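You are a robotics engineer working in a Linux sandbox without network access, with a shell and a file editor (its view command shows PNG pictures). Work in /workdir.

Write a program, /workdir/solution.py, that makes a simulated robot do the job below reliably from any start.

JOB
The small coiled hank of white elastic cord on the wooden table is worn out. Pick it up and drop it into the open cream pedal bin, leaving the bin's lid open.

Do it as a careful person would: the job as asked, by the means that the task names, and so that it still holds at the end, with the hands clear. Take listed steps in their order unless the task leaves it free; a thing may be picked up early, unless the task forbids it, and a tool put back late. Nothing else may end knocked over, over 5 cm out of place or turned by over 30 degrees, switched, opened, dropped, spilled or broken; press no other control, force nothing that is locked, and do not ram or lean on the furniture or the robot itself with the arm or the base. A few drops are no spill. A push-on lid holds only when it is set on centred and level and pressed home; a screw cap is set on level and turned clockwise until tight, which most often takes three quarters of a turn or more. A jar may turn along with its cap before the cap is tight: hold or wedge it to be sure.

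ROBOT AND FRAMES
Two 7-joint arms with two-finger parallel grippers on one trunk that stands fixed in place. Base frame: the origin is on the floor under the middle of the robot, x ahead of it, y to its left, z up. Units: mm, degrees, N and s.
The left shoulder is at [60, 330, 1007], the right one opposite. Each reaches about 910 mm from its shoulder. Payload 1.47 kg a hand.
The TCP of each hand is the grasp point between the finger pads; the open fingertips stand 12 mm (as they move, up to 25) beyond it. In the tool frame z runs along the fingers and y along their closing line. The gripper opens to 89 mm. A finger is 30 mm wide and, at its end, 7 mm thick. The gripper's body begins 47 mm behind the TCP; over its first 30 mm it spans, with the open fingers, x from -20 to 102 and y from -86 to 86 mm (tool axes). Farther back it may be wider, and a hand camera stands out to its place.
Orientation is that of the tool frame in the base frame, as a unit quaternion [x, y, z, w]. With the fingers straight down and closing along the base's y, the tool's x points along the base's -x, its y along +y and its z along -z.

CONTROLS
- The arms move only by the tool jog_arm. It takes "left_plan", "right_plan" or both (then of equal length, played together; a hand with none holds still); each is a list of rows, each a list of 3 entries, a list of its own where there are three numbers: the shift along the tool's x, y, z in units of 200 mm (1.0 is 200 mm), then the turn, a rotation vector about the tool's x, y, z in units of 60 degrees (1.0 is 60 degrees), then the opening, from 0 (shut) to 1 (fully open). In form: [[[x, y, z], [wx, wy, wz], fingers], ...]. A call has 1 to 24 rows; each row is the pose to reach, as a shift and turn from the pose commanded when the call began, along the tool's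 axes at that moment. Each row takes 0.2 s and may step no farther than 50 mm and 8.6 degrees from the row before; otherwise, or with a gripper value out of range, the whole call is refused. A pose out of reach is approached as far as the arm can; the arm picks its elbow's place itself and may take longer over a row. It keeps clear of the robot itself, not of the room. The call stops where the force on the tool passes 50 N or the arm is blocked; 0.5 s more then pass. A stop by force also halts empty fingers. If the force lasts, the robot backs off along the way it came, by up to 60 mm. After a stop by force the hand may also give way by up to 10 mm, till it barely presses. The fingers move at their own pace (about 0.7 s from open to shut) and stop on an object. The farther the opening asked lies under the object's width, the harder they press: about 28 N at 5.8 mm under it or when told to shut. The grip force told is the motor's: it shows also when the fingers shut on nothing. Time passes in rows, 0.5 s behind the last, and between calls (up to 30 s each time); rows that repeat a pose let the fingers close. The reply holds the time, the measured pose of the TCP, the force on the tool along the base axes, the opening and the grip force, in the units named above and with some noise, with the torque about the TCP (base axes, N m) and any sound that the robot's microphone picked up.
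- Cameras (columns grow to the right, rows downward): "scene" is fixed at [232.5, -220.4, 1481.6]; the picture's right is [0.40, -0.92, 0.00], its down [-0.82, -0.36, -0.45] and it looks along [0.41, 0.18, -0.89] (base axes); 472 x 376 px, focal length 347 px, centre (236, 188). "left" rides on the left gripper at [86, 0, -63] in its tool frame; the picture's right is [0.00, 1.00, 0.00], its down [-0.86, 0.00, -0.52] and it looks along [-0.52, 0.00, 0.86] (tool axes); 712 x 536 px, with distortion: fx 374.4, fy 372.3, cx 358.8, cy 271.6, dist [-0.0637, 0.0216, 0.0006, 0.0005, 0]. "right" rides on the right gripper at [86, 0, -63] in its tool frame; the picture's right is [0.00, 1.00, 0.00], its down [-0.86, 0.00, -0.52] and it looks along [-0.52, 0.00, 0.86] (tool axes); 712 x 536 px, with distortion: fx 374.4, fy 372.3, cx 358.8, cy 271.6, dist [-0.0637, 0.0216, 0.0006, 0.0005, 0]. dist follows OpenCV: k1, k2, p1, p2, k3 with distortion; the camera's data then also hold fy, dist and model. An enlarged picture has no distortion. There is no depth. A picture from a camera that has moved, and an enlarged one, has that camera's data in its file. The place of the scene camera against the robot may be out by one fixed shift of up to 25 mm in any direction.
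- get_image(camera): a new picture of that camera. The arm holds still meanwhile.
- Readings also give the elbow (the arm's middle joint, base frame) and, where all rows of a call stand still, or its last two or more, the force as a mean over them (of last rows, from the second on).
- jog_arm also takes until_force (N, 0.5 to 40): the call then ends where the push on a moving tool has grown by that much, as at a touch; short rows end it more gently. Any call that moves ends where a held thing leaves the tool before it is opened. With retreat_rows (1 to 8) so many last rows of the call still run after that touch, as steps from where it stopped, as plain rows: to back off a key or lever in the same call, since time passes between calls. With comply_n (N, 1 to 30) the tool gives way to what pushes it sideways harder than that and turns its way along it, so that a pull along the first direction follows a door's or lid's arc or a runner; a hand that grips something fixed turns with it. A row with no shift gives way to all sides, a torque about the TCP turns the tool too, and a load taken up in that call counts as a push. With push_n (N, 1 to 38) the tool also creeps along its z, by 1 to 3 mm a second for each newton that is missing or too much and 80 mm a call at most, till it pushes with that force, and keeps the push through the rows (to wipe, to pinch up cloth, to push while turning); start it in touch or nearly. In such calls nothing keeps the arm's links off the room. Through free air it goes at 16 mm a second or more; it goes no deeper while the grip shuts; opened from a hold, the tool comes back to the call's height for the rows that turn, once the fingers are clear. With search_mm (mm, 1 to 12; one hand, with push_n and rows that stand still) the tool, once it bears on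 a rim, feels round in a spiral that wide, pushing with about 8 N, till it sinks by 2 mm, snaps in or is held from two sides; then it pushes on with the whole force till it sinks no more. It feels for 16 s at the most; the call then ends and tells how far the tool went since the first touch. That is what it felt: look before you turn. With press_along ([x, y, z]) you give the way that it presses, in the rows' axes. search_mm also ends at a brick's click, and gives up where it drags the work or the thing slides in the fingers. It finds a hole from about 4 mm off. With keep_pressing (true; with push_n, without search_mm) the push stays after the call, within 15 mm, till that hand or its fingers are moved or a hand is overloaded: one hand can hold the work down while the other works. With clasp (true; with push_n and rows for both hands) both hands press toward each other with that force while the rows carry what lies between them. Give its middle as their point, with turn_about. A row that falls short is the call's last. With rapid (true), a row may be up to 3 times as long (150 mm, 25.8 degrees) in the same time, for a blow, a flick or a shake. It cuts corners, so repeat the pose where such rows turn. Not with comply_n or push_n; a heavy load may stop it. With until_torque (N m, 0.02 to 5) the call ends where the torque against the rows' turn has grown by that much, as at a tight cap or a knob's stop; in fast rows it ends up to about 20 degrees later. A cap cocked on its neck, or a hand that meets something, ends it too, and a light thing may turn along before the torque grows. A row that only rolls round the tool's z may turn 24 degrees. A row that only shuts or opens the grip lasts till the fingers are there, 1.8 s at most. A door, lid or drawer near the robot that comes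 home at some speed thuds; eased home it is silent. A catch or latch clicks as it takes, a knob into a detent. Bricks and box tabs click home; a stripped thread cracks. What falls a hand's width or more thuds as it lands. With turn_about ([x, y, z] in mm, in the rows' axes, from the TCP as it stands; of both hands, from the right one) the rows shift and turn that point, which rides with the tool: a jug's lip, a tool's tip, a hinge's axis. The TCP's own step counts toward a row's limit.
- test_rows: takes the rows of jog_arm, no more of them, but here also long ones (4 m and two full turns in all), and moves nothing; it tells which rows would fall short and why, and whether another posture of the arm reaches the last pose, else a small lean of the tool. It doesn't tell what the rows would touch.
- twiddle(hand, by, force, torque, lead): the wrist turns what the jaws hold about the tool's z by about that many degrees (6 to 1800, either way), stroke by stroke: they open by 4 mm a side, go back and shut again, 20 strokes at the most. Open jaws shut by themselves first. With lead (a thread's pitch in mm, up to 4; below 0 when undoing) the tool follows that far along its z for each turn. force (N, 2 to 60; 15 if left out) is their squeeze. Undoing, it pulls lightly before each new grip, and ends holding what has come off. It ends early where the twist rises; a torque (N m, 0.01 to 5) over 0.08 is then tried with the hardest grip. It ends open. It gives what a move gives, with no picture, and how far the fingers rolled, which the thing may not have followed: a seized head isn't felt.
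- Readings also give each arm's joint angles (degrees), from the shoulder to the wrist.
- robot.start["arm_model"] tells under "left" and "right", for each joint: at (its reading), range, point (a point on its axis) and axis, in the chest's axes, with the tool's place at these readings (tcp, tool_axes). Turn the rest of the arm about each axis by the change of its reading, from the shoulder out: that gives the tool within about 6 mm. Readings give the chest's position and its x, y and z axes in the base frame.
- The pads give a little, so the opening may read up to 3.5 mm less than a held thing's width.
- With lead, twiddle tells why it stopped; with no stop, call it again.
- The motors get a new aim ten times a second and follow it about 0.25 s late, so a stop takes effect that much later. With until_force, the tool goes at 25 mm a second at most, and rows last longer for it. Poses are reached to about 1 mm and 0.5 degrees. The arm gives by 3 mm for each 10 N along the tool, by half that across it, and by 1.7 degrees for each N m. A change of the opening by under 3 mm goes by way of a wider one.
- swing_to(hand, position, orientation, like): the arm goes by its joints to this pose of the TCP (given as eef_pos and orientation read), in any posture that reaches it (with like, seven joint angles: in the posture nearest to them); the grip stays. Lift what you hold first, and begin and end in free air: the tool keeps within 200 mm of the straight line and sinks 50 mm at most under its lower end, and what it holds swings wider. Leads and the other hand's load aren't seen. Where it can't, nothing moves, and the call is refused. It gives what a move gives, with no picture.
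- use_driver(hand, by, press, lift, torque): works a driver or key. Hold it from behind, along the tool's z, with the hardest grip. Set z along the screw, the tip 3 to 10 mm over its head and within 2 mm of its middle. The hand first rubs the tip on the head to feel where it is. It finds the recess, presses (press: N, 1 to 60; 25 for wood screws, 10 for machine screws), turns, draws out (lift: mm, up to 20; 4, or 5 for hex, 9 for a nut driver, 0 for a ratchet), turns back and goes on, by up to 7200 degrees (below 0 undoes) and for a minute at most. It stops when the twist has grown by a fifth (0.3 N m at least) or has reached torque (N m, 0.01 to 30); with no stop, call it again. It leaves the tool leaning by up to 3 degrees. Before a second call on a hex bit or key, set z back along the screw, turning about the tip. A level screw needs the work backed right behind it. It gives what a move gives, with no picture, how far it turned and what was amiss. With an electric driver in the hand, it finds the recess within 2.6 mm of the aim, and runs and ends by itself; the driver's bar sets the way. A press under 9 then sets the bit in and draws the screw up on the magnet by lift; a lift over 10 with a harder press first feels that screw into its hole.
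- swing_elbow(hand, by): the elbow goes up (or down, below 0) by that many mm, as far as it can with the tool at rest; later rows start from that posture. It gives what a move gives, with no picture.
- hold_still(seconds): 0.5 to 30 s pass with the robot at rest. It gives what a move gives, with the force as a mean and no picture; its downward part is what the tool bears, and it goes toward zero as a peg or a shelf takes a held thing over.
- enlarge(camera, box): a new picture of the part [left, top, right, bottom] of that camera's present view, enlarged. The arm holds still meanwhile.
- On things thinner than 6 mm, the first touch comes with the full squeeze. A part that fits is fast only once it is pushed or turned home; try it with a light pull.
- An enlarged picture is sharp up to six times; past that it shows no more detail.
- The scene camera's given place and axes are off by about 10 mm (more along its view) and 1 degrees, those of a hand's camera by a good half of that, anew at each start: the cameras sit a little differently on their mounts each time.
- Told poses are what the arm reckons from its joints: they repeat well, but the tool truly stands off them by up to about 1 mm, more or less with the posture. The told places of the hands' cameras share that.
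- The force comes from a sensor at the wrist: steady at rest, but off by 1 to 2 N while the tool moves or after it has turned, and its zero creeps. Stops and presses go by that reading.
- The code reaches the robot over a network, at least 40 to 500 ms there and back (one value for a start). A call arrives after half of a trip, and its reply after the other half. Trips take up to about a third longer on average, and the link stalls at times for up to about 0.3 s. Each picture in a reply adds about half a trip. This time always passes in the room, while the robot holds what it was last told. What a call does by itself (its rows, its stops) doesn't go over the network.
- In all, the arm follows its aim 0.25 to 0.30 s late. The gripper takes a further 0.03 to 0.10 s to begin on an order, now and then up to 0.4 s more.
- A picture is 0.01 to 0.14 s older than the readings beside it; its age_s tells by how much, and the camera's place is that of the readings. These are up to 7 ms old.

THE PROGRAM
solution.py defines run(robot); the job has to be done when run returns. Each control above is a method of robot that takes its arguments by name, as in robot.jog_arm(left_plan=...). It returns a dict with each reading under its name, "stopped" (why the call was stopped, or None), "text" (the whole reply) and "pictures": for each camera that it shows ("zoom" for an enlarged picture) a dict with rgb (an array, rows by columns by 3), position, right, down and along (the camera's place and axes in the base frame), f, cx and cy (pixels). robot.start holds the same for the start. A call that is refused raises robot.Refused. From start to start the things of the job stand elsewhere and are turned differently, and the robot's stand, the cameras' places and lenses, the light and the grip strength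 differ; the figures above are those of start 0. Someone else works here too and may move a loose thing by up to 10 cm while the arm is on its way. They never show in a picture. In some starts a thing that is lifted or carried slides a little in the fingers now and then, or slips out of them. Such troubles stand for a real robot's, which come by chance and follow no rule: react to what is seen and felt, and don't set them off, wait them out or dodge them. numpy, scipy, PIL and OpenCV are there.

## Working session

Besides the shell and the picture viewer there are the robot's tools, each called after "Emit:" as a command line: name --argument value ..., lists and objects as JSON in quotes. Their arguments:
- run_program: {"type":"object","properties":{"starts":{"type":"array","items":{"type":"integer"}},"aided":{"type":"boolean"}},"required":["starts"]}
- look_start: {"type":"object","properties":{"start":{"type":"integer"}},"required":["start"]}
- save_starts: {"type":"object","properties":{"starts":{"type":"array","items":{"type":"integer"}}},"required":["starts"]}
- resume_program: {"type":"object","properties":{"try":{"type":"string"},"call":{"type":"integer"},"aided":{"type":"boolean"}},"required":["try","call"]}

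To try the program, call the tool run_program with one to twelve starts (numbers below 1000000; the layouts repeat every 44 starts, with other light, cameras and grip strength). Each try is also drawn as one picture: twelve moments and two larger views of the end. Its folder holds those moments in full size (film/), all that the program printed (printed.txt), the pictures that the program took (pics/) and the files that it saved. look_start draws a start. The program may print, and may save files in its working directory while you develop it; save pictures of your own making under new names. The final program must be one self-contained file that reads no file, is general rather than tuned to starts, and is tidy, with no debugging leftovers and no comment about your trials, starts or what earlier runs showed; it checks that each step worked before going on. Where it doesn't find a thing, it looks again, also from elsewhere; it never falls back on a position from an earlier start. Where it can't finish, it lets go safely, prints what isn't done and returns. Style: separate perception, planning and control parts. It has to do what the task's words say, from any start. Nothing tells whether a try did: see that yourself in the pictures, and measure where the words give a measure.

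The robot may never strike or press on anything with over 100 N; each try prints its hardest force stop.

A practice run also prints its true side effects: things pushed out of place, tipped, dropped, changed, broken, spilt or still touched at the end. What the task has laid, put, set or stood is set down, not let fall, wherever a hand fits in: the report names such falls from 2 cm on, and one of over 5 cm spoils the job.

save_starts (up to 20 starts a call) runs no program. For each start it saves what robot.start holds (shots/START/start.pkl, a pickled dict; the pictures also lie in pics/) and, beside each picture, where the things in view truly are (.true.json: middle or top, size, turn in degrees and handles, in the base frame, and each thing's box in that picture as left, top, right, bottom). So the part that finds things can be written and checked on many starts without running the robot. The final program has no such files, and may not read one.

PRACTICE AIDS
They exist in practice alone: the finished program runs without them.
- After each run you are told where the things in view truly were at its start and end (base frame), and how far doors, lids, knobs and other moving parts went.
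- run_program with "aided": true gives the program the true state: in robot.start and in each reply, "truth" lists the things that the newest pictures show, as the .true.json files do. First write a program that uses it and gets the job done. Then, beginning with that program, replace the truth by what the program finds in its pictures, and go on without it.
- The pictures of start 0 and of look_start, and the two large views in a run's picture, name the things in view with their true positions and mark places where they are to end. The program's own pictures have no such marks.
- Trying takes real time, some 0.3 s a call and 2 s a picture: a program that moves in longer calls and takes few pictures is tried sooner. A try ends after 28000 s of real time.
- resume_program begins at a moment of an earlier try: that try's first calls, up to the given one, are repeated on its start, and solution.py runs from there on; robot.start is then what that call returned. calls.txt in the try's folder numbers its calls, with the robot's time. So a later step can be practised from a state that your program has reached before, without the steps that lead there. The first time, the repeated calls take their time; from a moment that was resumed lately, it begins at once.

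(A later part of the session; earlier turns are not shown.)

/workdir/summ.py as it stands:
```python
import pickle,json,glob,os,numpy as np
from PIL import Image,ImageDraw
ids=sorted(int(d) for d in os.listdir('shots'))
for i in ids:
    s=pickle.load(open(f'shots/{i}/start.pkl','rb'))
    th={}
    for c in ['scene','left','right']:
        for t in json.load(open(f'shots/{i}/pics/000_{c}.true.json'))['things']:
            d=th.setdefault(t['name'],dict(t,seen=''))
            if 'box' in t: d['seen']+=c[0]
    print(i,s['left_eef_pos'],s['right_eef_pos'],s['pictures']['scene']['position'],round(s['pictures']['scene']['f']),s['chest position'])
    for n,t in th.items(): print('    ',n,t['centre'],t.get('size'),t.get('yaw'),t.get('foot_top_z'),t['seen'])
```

Emit:
run_program --starts '[47,49,57,58,59,60,61,62,63,64,65,66]'

```text
start 47: the program ran to its end; ended at 115 s after 74 calls; force stops 0; side effects: none; picture: runs/042_start47/film.png
truly, at the start (base frame, mm): elastic cord hank middle [464.0, 632.0, 753.0], turned -26.0 degrees; pedal bin middle [581.0, -59.0, 172.0], turned 77.0 degrees; tailor's chalk middle [338.0, 808.0, 753.0], turned -25.0 degrees; felt offcut middle [324.0, 980.0, 758.0], its own corners [[290.0, 992.0, 757.0], [332.0, 946.0, 757.0], [361.0, 972.0, 758.0], [316.0, 1012.0, 758.0]], 100% lying open; felt offcut middle [338.0, 984.0, 756.0], its own corners [[295.0, 989.0, 756.0], [349.0, 941.0, 755.0], [383.0, 977.0, 757.0], [323.0, 1020.0, 757.0]], 100% lying open; felt offcut middle [319.0, 995.0, 754.0], its own corners [[267.0, 992.0, 753.0], [336.0, 920.0, 753.0], [390.0, 970.0, 755.0], [289.0, 1070.0, 755.0]], 100% lying open; felt offcut middle [328.0, 1002.0, 753.0], its own corners [[218.0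, 1013.0, 751.0], [361.0, 907.0, 751.0], [432.0, 1001.0, 754.0], [284.0, 1094.0, 753.0]], 100% lying open; felt offcut middle [372.0, 1009.0, 756.0], its own corners [[351.0, 1016.0, 757.0], [380.0, 986.0, 756.0], [396.0, 1009.0, 756.0], [360.0, 1026.0, 756.0]], 100% lying open; die press lever middle [584.0, 768.0, 881.0], turned to -0.0 degrees (shut 0.0, open 36.0); felt offcut middle [355.0, 1035.0, 751.0], its own corners [[246.0, 1046.0, 751.0], [407.0, 938.0, 751.0], [469.0, 1029.0, 751.0], [298.0, 1134.0, 751.0]], 100% lying open; felt offcut middle [372.0, 1042.0, 753.0], its own corners [[304.0, 1068.0, 753.0], [402.0, 993.0, 753.0], [436.0, 1025.0, 753.0], [352.0, 1091.0, 753.0]], 100% lying open
truly, at the end (base frame, mm): elastic cord hank middle [517.0, -36.0, 26.0], turned -148.0 degrees; pedal bin middle [581.0, -59.0, 172.0], turned 77.0 degrees; die press lever middle [584.0, 768.0, 881.0], turned to -0.0 degrees (shut 0.0, open 36.0)
truly, parts that move: die press lever turns from 0 (shut) to 36 (open) degrees: -0 at the start, -0 to -0 on the way, -0 at the end; pedal bin lid turns from 0 (shut) to 94 (open) degrees: 94 at the start, 94 to 94 on the way, 94 at the end; pedal turns from 0 (shut) to 6 (open) degrees: -0 at the start, -0 to -0 on the way, -0 at the end
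Done: the hank lies in the bin.

start 49: the program ran to its end; ended at 105 s after 71 calls; force stops 0; side effects: none; picture: runs/042_start49/film.png
truly, at the start (base frame, mm): elastic cord hank middle [825.0, 250.0, 753.0], turned 1.0 degrees; pedal bin middle [373.0, -226.0, 172.0], turned -91.0 degrees
truly, at the end (base frame, mm): elastic cord hank middle [338.0, -227.0, 27.0], turned -5.0 degrees; pedal bin middle [373.0, -226.0, 172.0], turned -91.0 degrees
truly, parts that move: pedal bin lid turns from 0 (shut) to 94 (open) degrees: 94 at the start, 94 to 94 on the way, 94 at the end; left craft cupboard door turns from 0 (shut) to 108 (open) degrees: 0 at the start, 0 to 0 on the way, 0 at the end; pedal turns from 0 (shut) to 6 (open) degrees: -0 at the start, -0 to -0 on the way, -0 at the end
Done: the hank lies in the bin.

start 57: the program ran to its end; ended at 211 s after 118 calls; force stops 0; side effects: none; picture: runs/042_start57/film.png
truly, at the start (base frame, mm): elastic cord hank middle [759.0, 61.0, 753.0], turned 98.0 degrees; pedal bin middle [729.0, -303.0, 172.0], turned 151.0 degrees
truly, at the end (base frame, mm): elastic cord hank middle [734.0, -309.0, 27.0], turned -23.0 degrees; pedal bin middle [729.0, -303.0, 172.0], turned 151.0 degrees
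truly, parts that move: die press lever turns from 0 (shut) to 36 (open) degrees: -0 at the start, -0 to -0 on the way, -0 at the end; pedal bin lid turns from 0 (shut) to 94 (open) degrees: 93.6 at the start, 93.6 to 93.6 on the way, 93.6 at the end; left craft cupboard door turns from 0 (shut) to 108 (open) degrees: -0 at the start, -0 to -0 on the way, -0 at the end; pedal turns from 0 (shut) to 6 (open) degrees: -0 at the start, -0 to -0 on the way, -0 at the end
Done: the hank lies in the bin.

start 58: the program ran to its end; ended at 122 s after 76 calls; force stops 0; side effects: none; picture: runs/042_start58/film.png
truly, at the start (base frame, mm): elastic cord hank middle [728.0, 27.0, 753.0], turned 136.0 degrees; pedal bin middle [581.0, -199.0, 172.0], turned -85.0 degrees; sponge middle [875.0, -479.0, 816.0]; cotton square middle [961.0, -64.0, 763.0], its own corners [[959.0, 81.0, 764.0], [822.0, -54.0, 763.0], [958.0, -196.0, 763.0], [1097.0, -60.0, 763.0]], 100% lying open; wool pressing mat middle [967.0, -65.0, 756.0], turned -135.0 degrees
truly, at the end (base frame, mm): elastic cord hank middle [541.0, -106.0, 26.0], turned -122.0 degrees; pedal bin middle [581.0, -199.0, 172.0], turned -85.0 degrees
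truly, parts that move: pedal bin lid turns from 0 (shut) to 94 (open) degrees: 94 at the start, 94 to 94 on the way, 94 at the end; left craft cupboard door turns from 0 (shut) to 108 (open) degrees: 0 at the start, 0 to 0 on the way, 0 at the end; pedal turns from 0 (shut) to 6 (open) degrees: -0 at the start, -0 to -0 on the way, -0 at the end
Done: the hank lies in the bin.

start 59: the program ran to its end; ended at 115 s after 75 calls; force stops 0; side effects: none; picture: runs/042_start59/film.png
truly, at the start (base frame, mm): elastic cord hank middle [452.0, 266.0, 753.0], turned 1.0 degrees; pedal bin middle [531.0, -401.0, 172.0], turned 128.0 degrees; cotton square middle [675.0, 34.0, 763.0], its own corners [[571.0, 136.0, 764.0], [569.0, -58.0, 763.0], [767.0, -61.0, 763.0], [768.0, 133.0, 763.0]], 100% lying open; wool pressing mat middle [680.0, 38.0, 756.0], turned -90.0 degrees; stiff felt square middle [715.0, 225.0, 751.0], turned -96.0 degrees; sponge middle [908.0, -320.0, 816.0]; stiff felt square middle [783.0, 225.0, 751.0], turned -87.0 degrees
truly, at the end (base frame, mm): elastic cord hank middle [517.0, -421.0, 27.0], turned -45.0 degrees; pedal bin middle [531.0, -401.0, 172.0], turned 128.0 degrees; tailor's chalk middle [611.0, 532.0, 753.0], turned -70.0 degrees
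truly, parts that move: die press lever turns from 0 (shut) to 36 (open) degrees: -0 at the start, -0 to -0 on the way, -0 at the end; pedal bin lid turns from 0 (shut) to 94 (open) degrees: 94 at the start, 94 to 94 on the way, 94 at the end; left craft cupboard door turns from 0 (shut) to 108 (open) degrees: 0 at the start, 0 to 0 on the way, 0 at the end; pedal turns from 0 (shut) to 6 (open) degrees: -0 at the start, -0 to -0 on the way, -0 at the end
Done: the hank lies in the bin.

start 60: the program ran to its end; ended at 146 s after 82 calls; force stops 0; side effects: none; picture: runs/042_start60/film.png
truly, at the start (base frame, mm): elastic cord hank middle [909.0, 168.0, 753.0], turned -164.0 degrees; pedal bin middle [606.0, -255.0, 172.0], turned -69.0 degrees
truly, at the end (base frame, mm): elastic cord hank middle [592.0, -188.0, 26.0], turned -82.0 degrees; pedal bin middle [606.0, -255.0, 172.0], turned -69.0 degrees
truly, parts that move: pedal bin lid turns from 0 (shut) to 94 (open) degrees: 94 at the start, 94 to 94 on the way, 94 at the end; left craft cupboard door turns from 0 (shut) to 108 (open) degrees: 0 at the start, 0 to 0 on the way, 0 at the end
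Done: the hank lies in the bin.

start 61: the program ran to its end; ended at 230 s after 151 calls; force stops 0; side effects: none; picture: runs/042_start61/film.png
truly, at the start (base frame, mm): elastic cord hank middle [906.0, 287.0, 753.0], turned -4.0 degrees; pedal bin middle [465.0, -297.0, 172.0], turned 87.0 degrees
truly, at the end (base frame, mm): elastic cord hank middle [466.0, -290.0, 27.0], turned 122.0 degrees; pedal bin middle [465.0, -297.0, 172.0], turned 87.0 degrees
truly, parts that move: die press lever turns from 0 (shut) to 36 (open) degrees: -0 at the start, -0 to -0 on the way, -0 at the end; pedal bin lid turns from 0 (shut) to 94 (open) degrees: 94 at the start, 94 to 94 on the way, 94 at the end; left craft cupboard door turns from 0 (shut) to 108 (open) degrees: 0 at the start, 0 to 0 on the way, 0 at the end; pedal turns from 0 (shut) to 6 (open) degrees: -0 at the start, -0 to -0 on the way, -0 at the end
Done: the hank lies in the bin.

start 62: the program ran to its end; ended at 116 s after 78 calls; force stops 0; side effects: none; picture: runs/042_start62/film.png
truly, at the start (base frame, mm): elastic cord hank middle [791.0, 227.0, 753.0], turned 121.0 degrees; pedal bin middle [397.0, 86.0, 172.0], turned 10.0 degrees
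truly, at the end (base frame, mm): elastic cord hank middle [398.0, 102.0, 27.0], turned -130.0 degrees; pedal bin middle [397.0, 86.0, 172.0], turned 10.0 degrees
truly, parts that move: pedal bin lid turns from 0 (shut) to 94 (open) degrees: 94 at the start, 94 to 94 on the way, 94 at the end; pedal turns from 0 (shut) to 6 (open) degrees: -0 at the start, -0 to -0 on the way, -0 at the end
Done: the hank lies in the bin.

start 63: the program ran to its end; ended at 121 s after 80 calls; force stops 0; side effects: none; picture: runs/042_start63/film.png
truly, at the start (base frame, mm): elastic cord hank middle [798.0, 105.0, 753.0], turned 140.0 degrees; pedal bin middle [560.0, -130.0, 172.0], turned 112.0 degrees
truly, at the end (base frame, mm): elastic cord hank middle [584.0, -72.0, 26.0], turned -115.0 degrees; pedal bin middle [560.0, -130.0, 172.0], turned 112.0 degrees
truly, parts that move: pedal bin lid turns from 0 (shut) to 94 (open) degrees: 94 at the start, 94 to 94 on the way, 94 at the end; pedal turns from 0 (shut) to 6 (open) degrees: -0 at the start, -0 to -0 on the way, -0 at the end
Done: the hank lies in the bin.

start 64: the program ran to its end; ended at 118 s after 66 calls; force stops 0; side effects: none; picture: runs/042_start64/film.png
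truly, at the start (base frame, mm): elastic cord hank middle [735.0, 221.0, 753.0], turned -144.0 degrees; pedal bin middle [501.0, -144.0, 172.0], turned 116.0 degrees
truly, at the end (base frame, mm): elastic cord hank middle [570.0, -132.0, 27.0], turned 96.0 degrees; pedal bin middle [501.0, -144.0, 172.0], turned 116.0 degrees
truly, parts that move: pedal bin lid turns from 0 (shut) to 94 (open) degrees: 94 at the start, 94 to 94 on the way, 94 at the end; pedal turns from 0 (shut) to 6 (open) degrees: -0 at the start, -0 to -0 on the way, -0 at the end; left craft cupboard door turns from 0 (shut) to 108 (open) degrees: 0 at the start, 0 to 0 on the way, 0 at the end
Done: the hank lies in the bin.

start 65: the program ran to its end; ended at 112 s after 68 calls; force stops 0; side effects: none; picture: runs/042_start65/film.png
truly, at the start (base frame, mm): elastic cord hank middle [737.0, 348.0, 753.0], turned -48.0 degrees; pedal bin middle [433.0, -171.0, 172.0], turned -109.0 degrees
truly, at the end (base frame, mm): elastic cord hank middle [378.0, -199.0, 26.0], turned -68.0 degrees; pedal bin middle [433.0, -171.0, 172.0], turned -109.0 degrees
truly, parts that move: die press lever turns from 0 (shut) to 36 (open) degrees: -0 at the start, -0 to -0 on the way, -0 at the end; pedal bin lid turns from 0 (shut) to 94 (open) degrees: 94 at the start, 94 to 94 on the way, 94 at the end; pedal turns from 0 (shut) to 6 (open) degrees: -0 at the start, -0 to -0 on the way, -0 at the end
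Done: the hank lies in the bin.

start 66: the program ran to its end; ended at 222 s after 111 calls; force stops 0; side effects: none; picture: runs/042_start66/film.png
truly, at the start (base frame, mm): elastic cord hank middle [832.0, 256.0, 753.0], turned -76.0 degrees; pedal bin middle [518.0, -262.0, 172.0], turned 105.0 degrees
truly, at the end (base frame, mm): elastic cord hank middle [504.0, -267.0, 27.0], turned -23.0 degrees; pedal bin middle [518.0, -262.0, 172.0], turned 105.0 degrees
truly, parts that move: pedal bin lid turns from 0 (shut) to 94 (open) degrees: 94 at the start, 94 to 94 on the way, 94 at the end; left craft cupboard door turns from 0 (shut) to 108 (open) degrees: 0 at the start, 0 to 0 on the way, 0 at the end; pedal turns from 0 (shut) to 6 (open) degrees: -0 at the start, -0 to -0 on the way, -0 at the end
Done: the hank lies in the bin.
```

```bash
cd /workdir && python dev/summ.py 42
```

```text
042_start47 surveys 4 
     461,635,751 l c0.50 h126 t5 z421 t5 pinch 24.5/1.8 band+ ok
042_start49 surveys 4 
     822,251,750 l c0.29 h-24 t15 z380 t10 pinch 24.0/1.8 band+ ok
042_start57 surveys 7 
     759,64,752 r c1.36 h66 t30 z380 t30 PICKFAIL 
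     688,33,753 r c0.51 h102 t10 z380 t30 pinch 24.0/2.0 PICKFAIL 
     687,34,753 r c0.40 h90 t5 z380 t30 pinch 25.2/2.1 band+ ok
042_start58 surveys 5 
     725,23,754 l c0.62 h-72 t10 z380 t30 PICKFAIL 
     798,42,755 l c1.22 h-66 t30 z380 t30 pinch 25.2/2.1 band+ ok
042_start59 surveys 5 
     450,266,750 r c0.67 h-24 t0 z380 t5 pinch 25.1/1.0 band+ ok
042_start60 surveys 5 
     906,169,752 l>r c2.08 h-12 t45 z794 t45 PICKFAIL 
     828,223,751 l c1.16 h-30 t20 z504 t35 pinch 24.8/2.2 band+ ok
042_start61 surveys 7 
     902,288,751 l c1.98 h-24 t40 z463 t25 pinch 23.9/1.2 PICKFAIL 
     902,290,753 l>r c2.30 h-36 t45 z795 t45 pinch 23.6/2.1 
     659,72,753 r c0.11 h30 t5 z380 t5 pinch 24.7/1.2 band+ ok
042_start62 surveys 4 
     789,233,750 l c0.74 h-78 t20 z380 t5 pinch 24.4/2.4 band+ ok
042_start63 surveys 4 
     801,103,752 l c0.71 h-66 t25 z380 t30 pinch 25.3/2.2 band+ ok
042_start64 surveys 4 
     737,218,749 l c0.15 h0 t0 z380 t10 pinch 27.2/2.1 band+ ok
042_start65 surveys 4 
     736,350,750 l c0.20 h-72 t0 z380 t0 pinch 25.2/1.9 band+ ok
042_start66 surveys 5 
     831,258,748 l>r c2.18 h54 t35 z790 t35 pinch 26.8/2.3 
     617,67,753 r c0.15 h30 t0 z380 t5 pinch 25.2/1.0 band+ ok
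```

```bash
cd /workdir && ls && cat build.sh && wc -l src/*.py && cat src/0_head.py src/a_view.py src/b_stereo.py src/c_hank.py
```

```text
build.sh
dev
kin.py
mont.py
pics
runs
shots
solution.py
src
start0
summ.py
view
#!/bin/sh
cd /workdir
cat src/*.py > solution.py
[ "$1" = dbg ] && cat dev/dbg.py >> solution.py
[ -n "$2" ] && cat "$2" >> solution.py
python -m py_compile solution.py && rm -rf __pycache__ && wc -l solution.py
  118 src/0_head.py
   79 src/a_view.py
   24 src/b_stereo.py
   81 src/c_hank.py
   75 src/d_bin.py
  106 src/e_terrain.py
  273 src/p_plan.py
  150 src/r_arm.py
  221 src/s_job.py
 1127 total
"""Pick up the hank of elastic cord and drop it into the open pedal bin.

Perception finds the hank, the bin and the relief of the room in the pictures. Planning chooses the
hand, the grasp and the way to the bin. Control moves the arms and checks every step.
Lengths are in mm and angles in degrees, in the robot's base frame unless said otherwise.
"""
from dataclasses import dataclass, replace

import cv2
import numpy as np
from scipy import ndimage
from scipy.spatial import cKDTree
from scipy.spatial.transform import Rotation

# The hank lying flat, about its middle: a loop and a cut tail, tied by a pink band.
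HANK_OUTLINE = np.array([
    (-14.6, -6.1), (-2.5, -11.9), (-2.9, -6.7), (-2.2, 0.5), (2.5, -2.9), (7.9, -4.6), (10.6, -3.7), (14.6, 4.6),
    (13.0, 8.0), (8.9, 10.6), (4.0, 11.9), (-0.8, 10.9), (-2.8, 7.7), (-5.3, 6.2), (-5.3, 3.5), (-9.8, 1.1)])
HANK_BAND = np.array([-2.5, 3.8])
HANK_THICKNESS = 7.0
TAIL_NORMAL = 62.0  # closing along this direction lays one pad flat on the cut tail

BIN_RADIUS = 125.0
BIN_HEIGHT = 345.0
BIN_BOTTOM = 25.0
LID_OFFSET = 148.0  # from the bin's axis to the middle of the upright lid
LID_LEVEL = 474.0
USUAL_TABLE_HEIGHT = 750.0  # only aims the first look

SHOULDERS = {"left": np.array([60.0, 330.0, 1007.0]), "right": np.array([60.0, -330.0, 1007.0])}
SIDES = {"left": 1, "right": -1}
FULL_GAP = 88.9
OPEN_GAP = 55.0
FINGER_WIDTH = 30.0
TIP_OPEN = 22.3  # fingertips beyond the TCP at OPEN_GAP
TIP_SHUT = 25.4  # and when shut on the hank
UP = np.array([0.0, 0.0, 1.0])


# ------------------------------------------------------------------------------------------------ geometry

def wrap(angle, period=360.0):
    return (angle + period / 2) % period - period / 2


def level(angle):
    """Horizontal unit vectors at these angles from the x axis."""
    angle = np.radians(angle)
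    return np.stack([np.cos(angle), np.sin(angle), np.zeros_like(angle)], -1)


def bearing(origin, target):
    offset = np.asarray(target) - origin
    return np.degrees(np.arctan2(offset[..., 1], offset[..., 0]))


def span(a, b):
    """Horizontal distance."""
    return np.linalg.norm(np.asarray(a)[..., :2] - np.asarray(b)[..., :2], axis=-1)


def at_height(point, z):
    return np.array([point[0], point[1], z], float)


def tip_beyond(gap):
    """How far the fingertips stand beyond the TCP at this gap."""
    return np.interp(gap, (25, OPEN_GAP), (TIP_SHUT, TIP_OPEN))


def level_grid(centre, half, step):
    """A square of points on the level of `centre`, with x along the columns and y along the rows."""
    offsets = np.arange(-round(half / step), round(half / step) + 1) * step
    x, y = np.meshgrid(centre[0] + offsets, centre[1] + offsets)
    return np.stack([x, y, np.full(x.shape, float(centre[2]))], -1)


@dataclass
class Frame:
    """An origin and its axes, as columns; that of a tool has the TCP as its origin."""
    origin: np.ndarray
    axes: np.ndarray

    @property
    def inverse(self):
        return Frame(-self.origin @ self.axes, self.axes.T)

    def carry(self, points):
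        return self.origin + np.asarray(points, float) @ self.axes.T

    def then(self, inner):
        return Frame(self.carry(inner.origin), self.axes @ inner.axes)


@dataclass
class Pose:
    """A tool pose with a level closing line, or an array of them.

    The fingers end at `tip` when shut and lean from straight down by `tilt` toward `heading`, the camera's side.
    """
    tip: np.ndarray
    heading: float
    tilt: float

    @property
    def axes(self):
        ahead, tilt = level(self.heading), np.radians(self.tilt)[..., None]
        x, z = ahead * np.cos(tilt) + UP * np.sin(tilt), ahead * np.sin(tilt) - UP * np.cos(tilt)
        return np.stack([x, np.cross(z, x), z], -1)

    @property
    def frame(self):
        return Frame(self.tip - TIP_SHUT * self.axes[..., 2], self.axes)

    def raised(self, by):
        return replace(self, tip=self.tip + by * UP)


# ---------------------------------------------------------------------------------------------- perception

class View:
    """A picture with its camera. A hand camera's view also has the tool's frame, its gap and its mounting error."""

    def __init__(self, picture, tool=None, gap=OPEN_GAP, shift=(0.0, 0.0, 0.0)):
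        self.rgb = np.ascontiguousarray(picture["rgb"])
        self.axes = np.array([picture["right"], picture["down"], picture["along"]], float)
        self.frame = Frame(np.array(picture["position"], float), self.axes.T)  # as told
        self.focal = np.array([picture["f"], picture.get("fy", picture["f"])], float)
        self.centre = np.array([picture["cx"], picture["cy"]], float)
        self.dist = np.array(picture.get("dist", np.zeros(5)), float)
        self.size = np.array(self.rgb.shape[1::-1])
        self.tool, self.gap, self.shift = tool, gap, np.array(shift, float)

    @property
    def origin(self):
        return self.frame.carry(self.shift)

    def project(self, points):
        """Pixels of base-frame points, far outside the picture for those behind or beside the lens."""
        local = (np.asarray(points, float) - self.origin) @ self.axes.T
        depth = np.maximum(local[..., 2], 1e-6)
        x, y = local[..., 0] / depth, local[..., 1] / depth
        r2 = x * x + y * y
        k1, k2, p1, p2, k3 = self.dist
        gain = 1 + r2 * (k1 + r2 * (k2 + r2 * k3))
        u = x * gain + 2 * p1 * x * y + p2 * (r2 + 2 * x * x)
        v = y * gain + 2 * p2 * x * y + p1 * (r2 + 2 * y * y)
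        return np.where((r2 < 4)[..., None], np.stack([u, v], -1) * self.focal + self.centre, -1e4)

    def sample(self, image, points):
        """Values of an image of this view at a two-dimensional array of base-frame points."""
        return cv2.remap(image, self.project(points).astype(np.float32), None, cv2.INTER_LINEAR,
                         borderMode=cv2.BORDER_REPLICATE)

    def colours(self, points):
        return self.sample(self.rgb.astype(np.float32), points)

    def shows(self, points, margin=1.5):
        """Which of a two-dimensional array of points lie in the picture and not behind the camera's own fingers."""
        mask = np.zeros(self.rgb.shape[:2], np.uint8)
        mask[2:-2, 2:-2] = 255
        if self.tool is not None:
            inner, half = self.gap / 2 - margin, FINGER_WIDTH / 2 + margin
            end = tip_beyond(self.gap) + margin
            section = [(inner, end), (inner + 8 + 2 * margin, end), (inner + 16 + 2 * margin, -6),
                       (inner + 45, -30), (inner, -30)]
            for side in (1, -1):
                corners = self.tool.carry([(x, side * y, z) for x in (half, -half) for y, z in section])
                cv2.fillConvexPoly(mask, cv2.convexHull(self.project(corners).astype(np.int32)), 0)
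        return self.sample(mask, points) == 255


def mounting_error(views):
    """How far a hand camera sits from its told place, along the picture's axes, or None if that isn't clear.

    It is the shift that best lays the outline of the opened fingertips on their dark image in these views.
    """
    view = views[-1]
    brightest = np.max([np.log(other.rgb.mean(2, dtype=np.float32) + 10) for other in views], axis=0)
    brightest = cv2.GaussianBlur(brightest, (0, 0), 1.0)
    pad, back, front = OPEN_GAP / 2, OPEN_GAP / 2 + 7.5, 12.0
    edges = np.array([((x, pad, TIP_OPEN - 0.5), (0, -1, 0)) for x in np.linspace(-11, 9, 6)]
                     + [((front, y, TIP_OPEN), (0.7, 0, 0.7)) for y in np.linspace(pad + 2.5, back - 1, 6)]
                     + [((front, back, z), (0, 1, 0)) for z in np.linspace(TIP_OPEN - 11, TIP_OPEN - 2, 4)])
    points, outward = np.concatenate([edges, edges * (1, -1, 1)]).transpose(1, 0, 2)
    shift, contrast = np.zeros(3), 0.0
    for reach, step, depth in ((18, 1.2, 1.2), (1.5, 0.25, 0.6)):
        offsets = np.arange(-reach, reach + step / 2, step)
        shifts = shift + np.stack(np.meshgrid(offsets, offsets, offsets), -1).reshape(-1, 3)
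        moved = ((shifts - view.shift) @ view.axes)[:, None]
        outside, inside = (view.sample(brightest, view.tool.carry(points + way * outward) - moved)
                           for way in (depth, -depth))
        contrasts = np.minimum(outside - inside, 1.3).mean(1)
        shift, contrast = shifts[contrasts.argmax()], contrasts.max()
    return shift if contrast > 0.3 else None


def stereo_points(first, second):
    """Surface points from two views of a hand camera that moved to its right between them."""
    base = np.linalg.norm(second.origin - first.origin)
    right = (second.origin - first.origin) / base
    down = np.cross(first.axes[2], right)
    down /= np.linalg.norm(down)
    focal, (width, height), reach = first.focal[0], first.size, 144
    u, v = np.meshgrid(np.arange(width + reach, dtype=np.float32), np.arange(height, dtype=np.float32))
    rays = np.stack([u - reach - width / 2, v - height / 2, np.full_like(u, focal)], -1) / focal
    rays = rays @ np.array([right, down, np.cross(right, down)])
    pair = [cv2.GaussianBlur(view.colours(view.origin + rays), (0, 0), 0.8) for view in (first, second)]
    matcher = cv2.StereoSGBM_create(0, reach, 7, P1=600, P2=5000, disp12MaxDiff=1, preFilterCap=31, uniquenessRatio=12,
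                                    speckleWindowSize=250, speckleRange=1, mode=cv2.STEREO_SGBM_MODE_HH)
    disparity = matcher.compute(*(image.astype(np.uint8) for image in pair)).astype(np.float32) / 16
    points = first.origin + rays * (focal * base / np.maximum(disparity, 1))[..., None]

    # Blank surfaces match anywhere, so only matches whose fine detail agrees are kept.
    a, b = (grey - cv2.GaussianBlur(grey, (0, 0), 4) for grey in (image.mean(2) for image in pair))
    b = cv2.remap(b, u - disparity, v, cv2.INTER_LINEAR)
    ab, aa, bb = (cv2.blur(product, (13, 13)) for product in (a * b, a * a, b * b))
    alike = ab > 0.6 * np.sqrt(np.abs(aa * bb))
    return points[(disparity > 4) & alike & first.shows(points, margin=3) & second.shows(points, margin=3)]


def turned(shape, yaw, side):
    return shape[..., :1] * level(yaw) + side * shape[..., 1:] * level(yaw + 90)


@dataclass
class Hank:
    centre: np.ndarray
    yaw: float
    side: int  # 1 the usual way up, -1 turned over
    score: float = 0.0

    @property
    def outline(self):
        return self.centre + turned(HANK_OUTLINE, self.yaw, self.side)

    @property
    def ground(self):
        return self.centre[2] - HANK_THICKNESS / 2

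    def width(self, direction):
        return float(np.ptp(self.outline @ level(direction)))

    def lies_as(self, other, distance):
        return (span(self.centre, other.centre) < distance and self.side == other.side
                and abs(wrap(self.yaw - other.yaw)) < 15)


def pink_spots(view, around, radius, count, least_strength=0.03):
    """Places on the level of `around` where a spot of the band's size is pinker than all that surrounds it."""
    step = max(radius / 400, 0.6)
    grid = level_grid(around, radius, step)
    red, green, blue = np.log(view.colours(grid) + 15).transpose(2, 0, 1)
    pink = cv2.GaussianBlur(red + blue - 2 * green, (0, 0), 1.5 / step)
    reach = round(10 / step)
    ring = cv2.circle(np.zeros((2 * reach + 1,) * 2, np.uint8), (reach, reach), reach, 1)
    strength = (pink - cv2.dilate(pink, ring)) * (view.shows(grid) & (span(grid, around) < radius))
    peaks = (strength == ndimage.maximum_filter(strength, 3 * reach)) & (strength > least_strength)
    return grid[peaks][np.argsort(-strength[peaks])[:count]]


def fit_hank(view, spot):
    """Best pose of the hank's outline round a pink spot.

    The score is the share of the outline's pattern that colour and texture explain, whatever the hank lies on.
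    """
    step, slack = 0.5, 7
    grid = level_grid(spot, 27, step)
    colours = view.colours(grid)
    log = np.log(cv2.GaussianBlur(colours, (0, 0), 1.2) + 15)
    detail = np.abs(np.log(colours[..., 1] + 15) - log[..., 1])
    features = np.dstack([log, np.sqrt(cv2.GaussianBlur(detail, (0, 0), 1.5))])
    used = (span(grid, spot) > 4.5) & (span(grid, spot) < 27) & view.shows(grid)
    if used.sum() < 4000:
        return Hank(spot, 0.0, 1)
    samples = features[used] - features[used].mean(0)
    spread, directions = np.linalg.eigh(samples.T @ samples / len(samples))
    planes = np.zeros((5, *used.shape), np.float32)
    planes[:4, used] = (samples @ directions / np.sqrt(spread + 2e-5)).T
    planes[4] = used
    middle = len(used) // 2 - slack

    def fit(yaw, side):
        pattern = np.zeros((2 * middle + 1,) * 2, np.float32)
        corners = turned(HANK_OUTLINE - HANK_BAND, yaw, side)[:, :2] / step + middle
        cv2.fillPoly(pattern, [np.round(corners * 16).astype(np.int32)], 1.0, shift=4)
        means = np.array([cv2.matchTemplate(plane, pattern, cv2.TM_CCORR) for plane in planes]) / len(samples)
        scores = (means[:4] ** 2).sum(0) / np.maximum(means[4] * (1 - means[4]), 0.06)
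        row, column = np.unravel_index(scores.argmax(), scores.shape)
        band = spot + step * np.array([column - slack, row - slack, 0])
        return Hank(band - turned(HANK_BAND, yaw, side), yaw, side, float(scores.max()))

    best = max((fit(yaw, side) for yaw in range(0, 360, 12) for side in (1, -1)), key=lambda hank: hank.score)
    return max((fit(best.yaw + turn, best.side) for turn in range(-8, 9, 2)), key=lambda hank: hank.score)


def find_hank(view, around, radius, least_score=0.55):
    """The hank within `radius` of `around`, lying on that level, or None."""
    fits = [fit_hank(view, spot) for spot in pink_spots(view, around, radius, 4)]
    return max((hank for hank in fits if hank.score > least_score), key=lambda hank: hank.score, default=None)
```

```bash
cd /workdir && cat src/d_bin.py src/e_terrain.py
```

```text
@dataclass
class Bin:
    centre: np.ndarray  # the middle of the rim
    lid_side: float = None  # bearing of the upright lid from there; None where furniture hides it

    @property
    def rim(self):
        return self.centre + BIN_RADIUS * level(np.arange(0, 360, 3.0))

    @property
    def bottom(self):
        return at_height(self.centre, BIN_BOTTOM + HANK_THICKNESS / 2)

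    @property
    def lid_edge(self):
        if self.lid_side is None:
            return np.empty((0, 3))
        turn = np.radians(np.arange(-20, 201, 3))[:, None]
        middle = at_height(self.centre + LID_OFFSET * level(self.lid_side), LID_LEVEL)
        return middle + BIN_RADIUS * (np.cos(turn) * level(self.lid_side + 90) + np.sin(turn) * UP)


def bin_mouths(view, around, radius, least_score):
    """Middles of dark discs as wide and as high as the bin's mouth, the most convincing first."""
    step, pad = 4.0, 40
    grid = level_grid(at_height(around, BIN_HEIGHT), radius + pad * step, step)
    shown = view.shows(grid)
    light = np.log(cv2.GaussianBlur(view.colours(grid).mean(2), (0, 0), 0.7) + 8)
    dark = np.clip((np.log(np.percentile(view.rgb, 85)) - light - 0.7) / 0.6, 0, 1)

    def beside(image, angle, distance):
        x, y = pad + np.round(level(angle)[:2] * distance / step).astype(int)
        return image[y:y + len(image) - 2 * pad, x:x + len(image) - 2 * pad]

    total, count = 0.0, 0
    for angle in np.arange(0, 360, 7.5):
        inside = np.max([beside(light, angle, BIN_RADIUS - inset) for inset in (14, 24)], axis=0)
        outside = np.max([beside(light, angle, BIN_RADIUS + outset) for outset in (-2, 2, 8)], axis=0)
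        visible = beside(shown, angle, BIN_RADIUS - 24) & beside(shown, angle, BIN_RADIUS + 8)
        total = total + visible * np.clip((outside - inside) / 0.7, 0, 1) * beside(dark, angle, BIN_RADIUS - 19)
        count = count + visible
    scores = cv2.GaussianBlur(total / np.maximum(count, 30), (0, 0), 0.8)
    peaks = (scores == ndimage.maximum_filter(scores, 41)) & (scores > least_score)
    return list(grid[pad:-pad, pad:-pad][peaks][np.argsort(-scores[peaks])])


def confirm_bin(centre, points):
    """The bin with its lid's side, if the surface points show a raised rim round this mouth."""
    near = points[span(points, centre) < 2 * BIN_RADIUS]
    on_rim = (np.abs(span(near, centre) - BIN_RADIUS) < 25) & (np.abs(near[:, 2] - BIN_HEIGHT) < 60)
    if on_rim.sum() < 300:
        return None
    weights = (1, 1, 0.4)
    raised = cKDTree(near[near[:, 2] > BIN_HEIGHT + 50] * weights)

    def support(option):
        return np.clip(1 - raised.query(option.lid_edge * weights)[0] / 40, 0, 1).mean()

    best = max((Bin(centre, float(side)) for side in range(0, 360, 3)), key=support)
    return best if support(best) > 0.4 else Bin(centre)


def band_shows_in(bin_, view):
    return len(pink_spots(view, bin_.bottom, BIN_RADIUS, 1, least_strength=0.18)) > 0


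def cord_has_come_into(bin_, before, after):
    """Whether something bright has appeared on the bin's bottom between two views from one place."""
    grid = level_grid(bin_.bottom, BIN_RADIUS, 1.0)
    old, new = (cv2.GaussianBlur(np.log(view.colours(grid).mean(2) + 8), (0, 0), 1.0) for view in (before, after))
    inside = (span(grid, bin_.bottom) < BIN_RADIUS - 5) & before.shows(grid) & after.shows(grid)
    gain = new - cv2.dilate(old, np.ones((5, 5))) - np.median(new - old)
    return np.count_nonzero(inside & (gain > 0.3)) > 12


def hank_on_ground(view, points, around):
    """The hank in a view from above, at the height that the surface points give to the ground round it, or None."""
    hank = find_hank(view, around, 400)
    if hank is None:
        return None
    heights = points[(span(points, hank.centre) < 40) & (np.abs(points[:, 2] - around[2]) < 80), 2]
    if len(heights) < 100:
        return None
    return find_hank(view, at_height(hank.centre, np.median(heights) + HANK_THICKNESS / 2), 60)


def table_plane(points, height):
    """Slopes and offset of the bare table top, which lies near this height, or None if the points show too little of it."""
    flat = points[np.abs(points[:, 2] - height) < 30][::7]
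    if len(flat) < 4000:
        return None
    terms = np.c_[flat[:, :2], np.ones(len(flat))]
    errors = flat[:, 2] - np.percentile(flat[:, 2], 25)
    for tolerance in (5, 4, 3, 3, 2):
        close = np.abs(errors) < tolerance
        plane = np.linalg.lstsq(terms[close], flat[close, 2], rcond=None)[0]
        errors = flat[:, 2] - terms @ plane
    return plane


def table_level(points, hank):
    """Height of the bare table top at the hank, which may lie higher, on something else."""
    plane = table_plane(points, hank.ground)
    return hank.ground if plane is None else float(hank.centre[:2] @ plane[:2] + plane[2])


def levelled(points, table_height):
    """The points, set so that the table top is level and at this height if they show enough of it."""
    plane = table_plane(points, table_height)
    return points if plane is None else points + (table_height - points[:, :2] @ plane[:2] - plane[2])[:, None] * UP


class Terrain:
    """A height map of the room in front of the robot; everything counts as solid down to the floor."""
    CELL = 10.0
    CORNER = np.array([0.0, -1000.0])
    SHAPE = (140, 200)
    OWN_TRUNK = 210.0  # what lies behind this x is the robot itself

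    def __init__(self, clouds, bin_, table_height):
        self.bin, self.tight_spot = bin_, None
        self.cells = np.stack([*(np.indices(self.SHAPE) * self.CELL + self.CORNER[:, None, None]),
                               np.full(self.SHAPE, table_height)], -1)
        self.top = np.zeros(self.SHAPE)
        self.bare = np.zeros(self.SHAPE, bool)
        for points in clouds:
            self._add(levelled(points[points[:, 0] > self.OWN_TRUNK], table_height), table_height)
        self.table = self._convex_part(np.abs(self.top - table_height) < 25)
        self.top[self.table] = np.maximum(self.top[self.table], table_height)
        self.bare = ndimage.binary_closing(self.bare, iterations=3) & self.table & (self.top < table_height + 8)
        for edge in (bin_.rim, bin_.lid_edge):
            np.maximum.at(self.top, self.index(edge), edge[:, 2])
        self._sphere_floors = {}

    def index(self, points):
        cells = np.round((np.asarray(points)[..., :2] - self.CORNER) / self.CELL).astype(int)
        return tuple(np.clip(cells[..., axis], 0, self.SHAPE[axis] - 1) for axis in (0, 1))

    def _add(self, points, table_height):
        """Enter one cloud, apart from the bin, whose shape is known."""
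        points = points[(span(points, self.bin.centre) > 220) | (points[:, 2] > LID_LEVEL + BIN_RADIUS + 50)]
        cell = np.ravel_multi_index(self.index(points), self.SHAPE)
        order = np.lexsort((-points[:, 2], cell))
        cells, first, count = np.unique(cell[order], return_index=True, return_counts=True)
        cells, tops = cells[count > 8], points[order[first[count > 8] + 8], 2]
        self.top.flat[cells] = np.maximum(self.top.flat[cells], tops)
        self.bare.flat[cells] |= np.abs(tops - table_height) < 5

    def _convex_part(self, mask):
        labels, count = ndimage.label(ndimage.binary_opening(mask))
        hull = np.zeros(self.SHAPE, np.uint8)
        if count:
            largest = labels == 1 + np.bincount(labels.ravel())[1:].argmax()
            cv2.fillConvexPoly(hull, cv2.convexHull(cv2.findNonZero(largest.astype(np.uint8))), 1)
        return hull > 0

    def _lowest_centres(self, radius):
        if radius not in self._sphere_floors:
            reach = int(radius / self.CELL)
            squares = radius ** 2 - (self.CELL ** 2 * (np.indices((2 * reach + 1,) * 2) - reach) ** 2).sum(0)
            self._sphere_floors[radius] = ndimage.grey_dilation(self.top, footprint=squares > 0,
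                                                                structure=np.sqrt(np.abs(squares)))
        return self._sphere_floors[radius]

    def clears(self, centres, radius):
        """Which spheres of this radius stay off everything; round the tight spot they give up most of their margin."""
        cells = self.index(centres)
        clear = centres[..., 2] > self._lowest_centres(radius)[cells]
        if self.tight_spot is not None:
            clear |= (span(centres, self.tight_spot) < 100) & (centres[..., 2] > self._lowest_centres(radius - 15)[cells])
        return clear

    def depth_in(self, region):
        return ndimage.distance_transform_edt(region) * self.CELL

    def slip_risk(self):
        """How bad it is if the hank slips above each cell: harmless on bare table or in the bin, worst on the floor."""
        risk = np.interp(self.depth_in(self.table), (10, 60), (1.0, 0.06)) + 0.15 * (self.table & ~self.bare)
        return np.where(span(self.cells, self.bin.centre) < BIN_RADIUS - 30, 0.06, risk)
```

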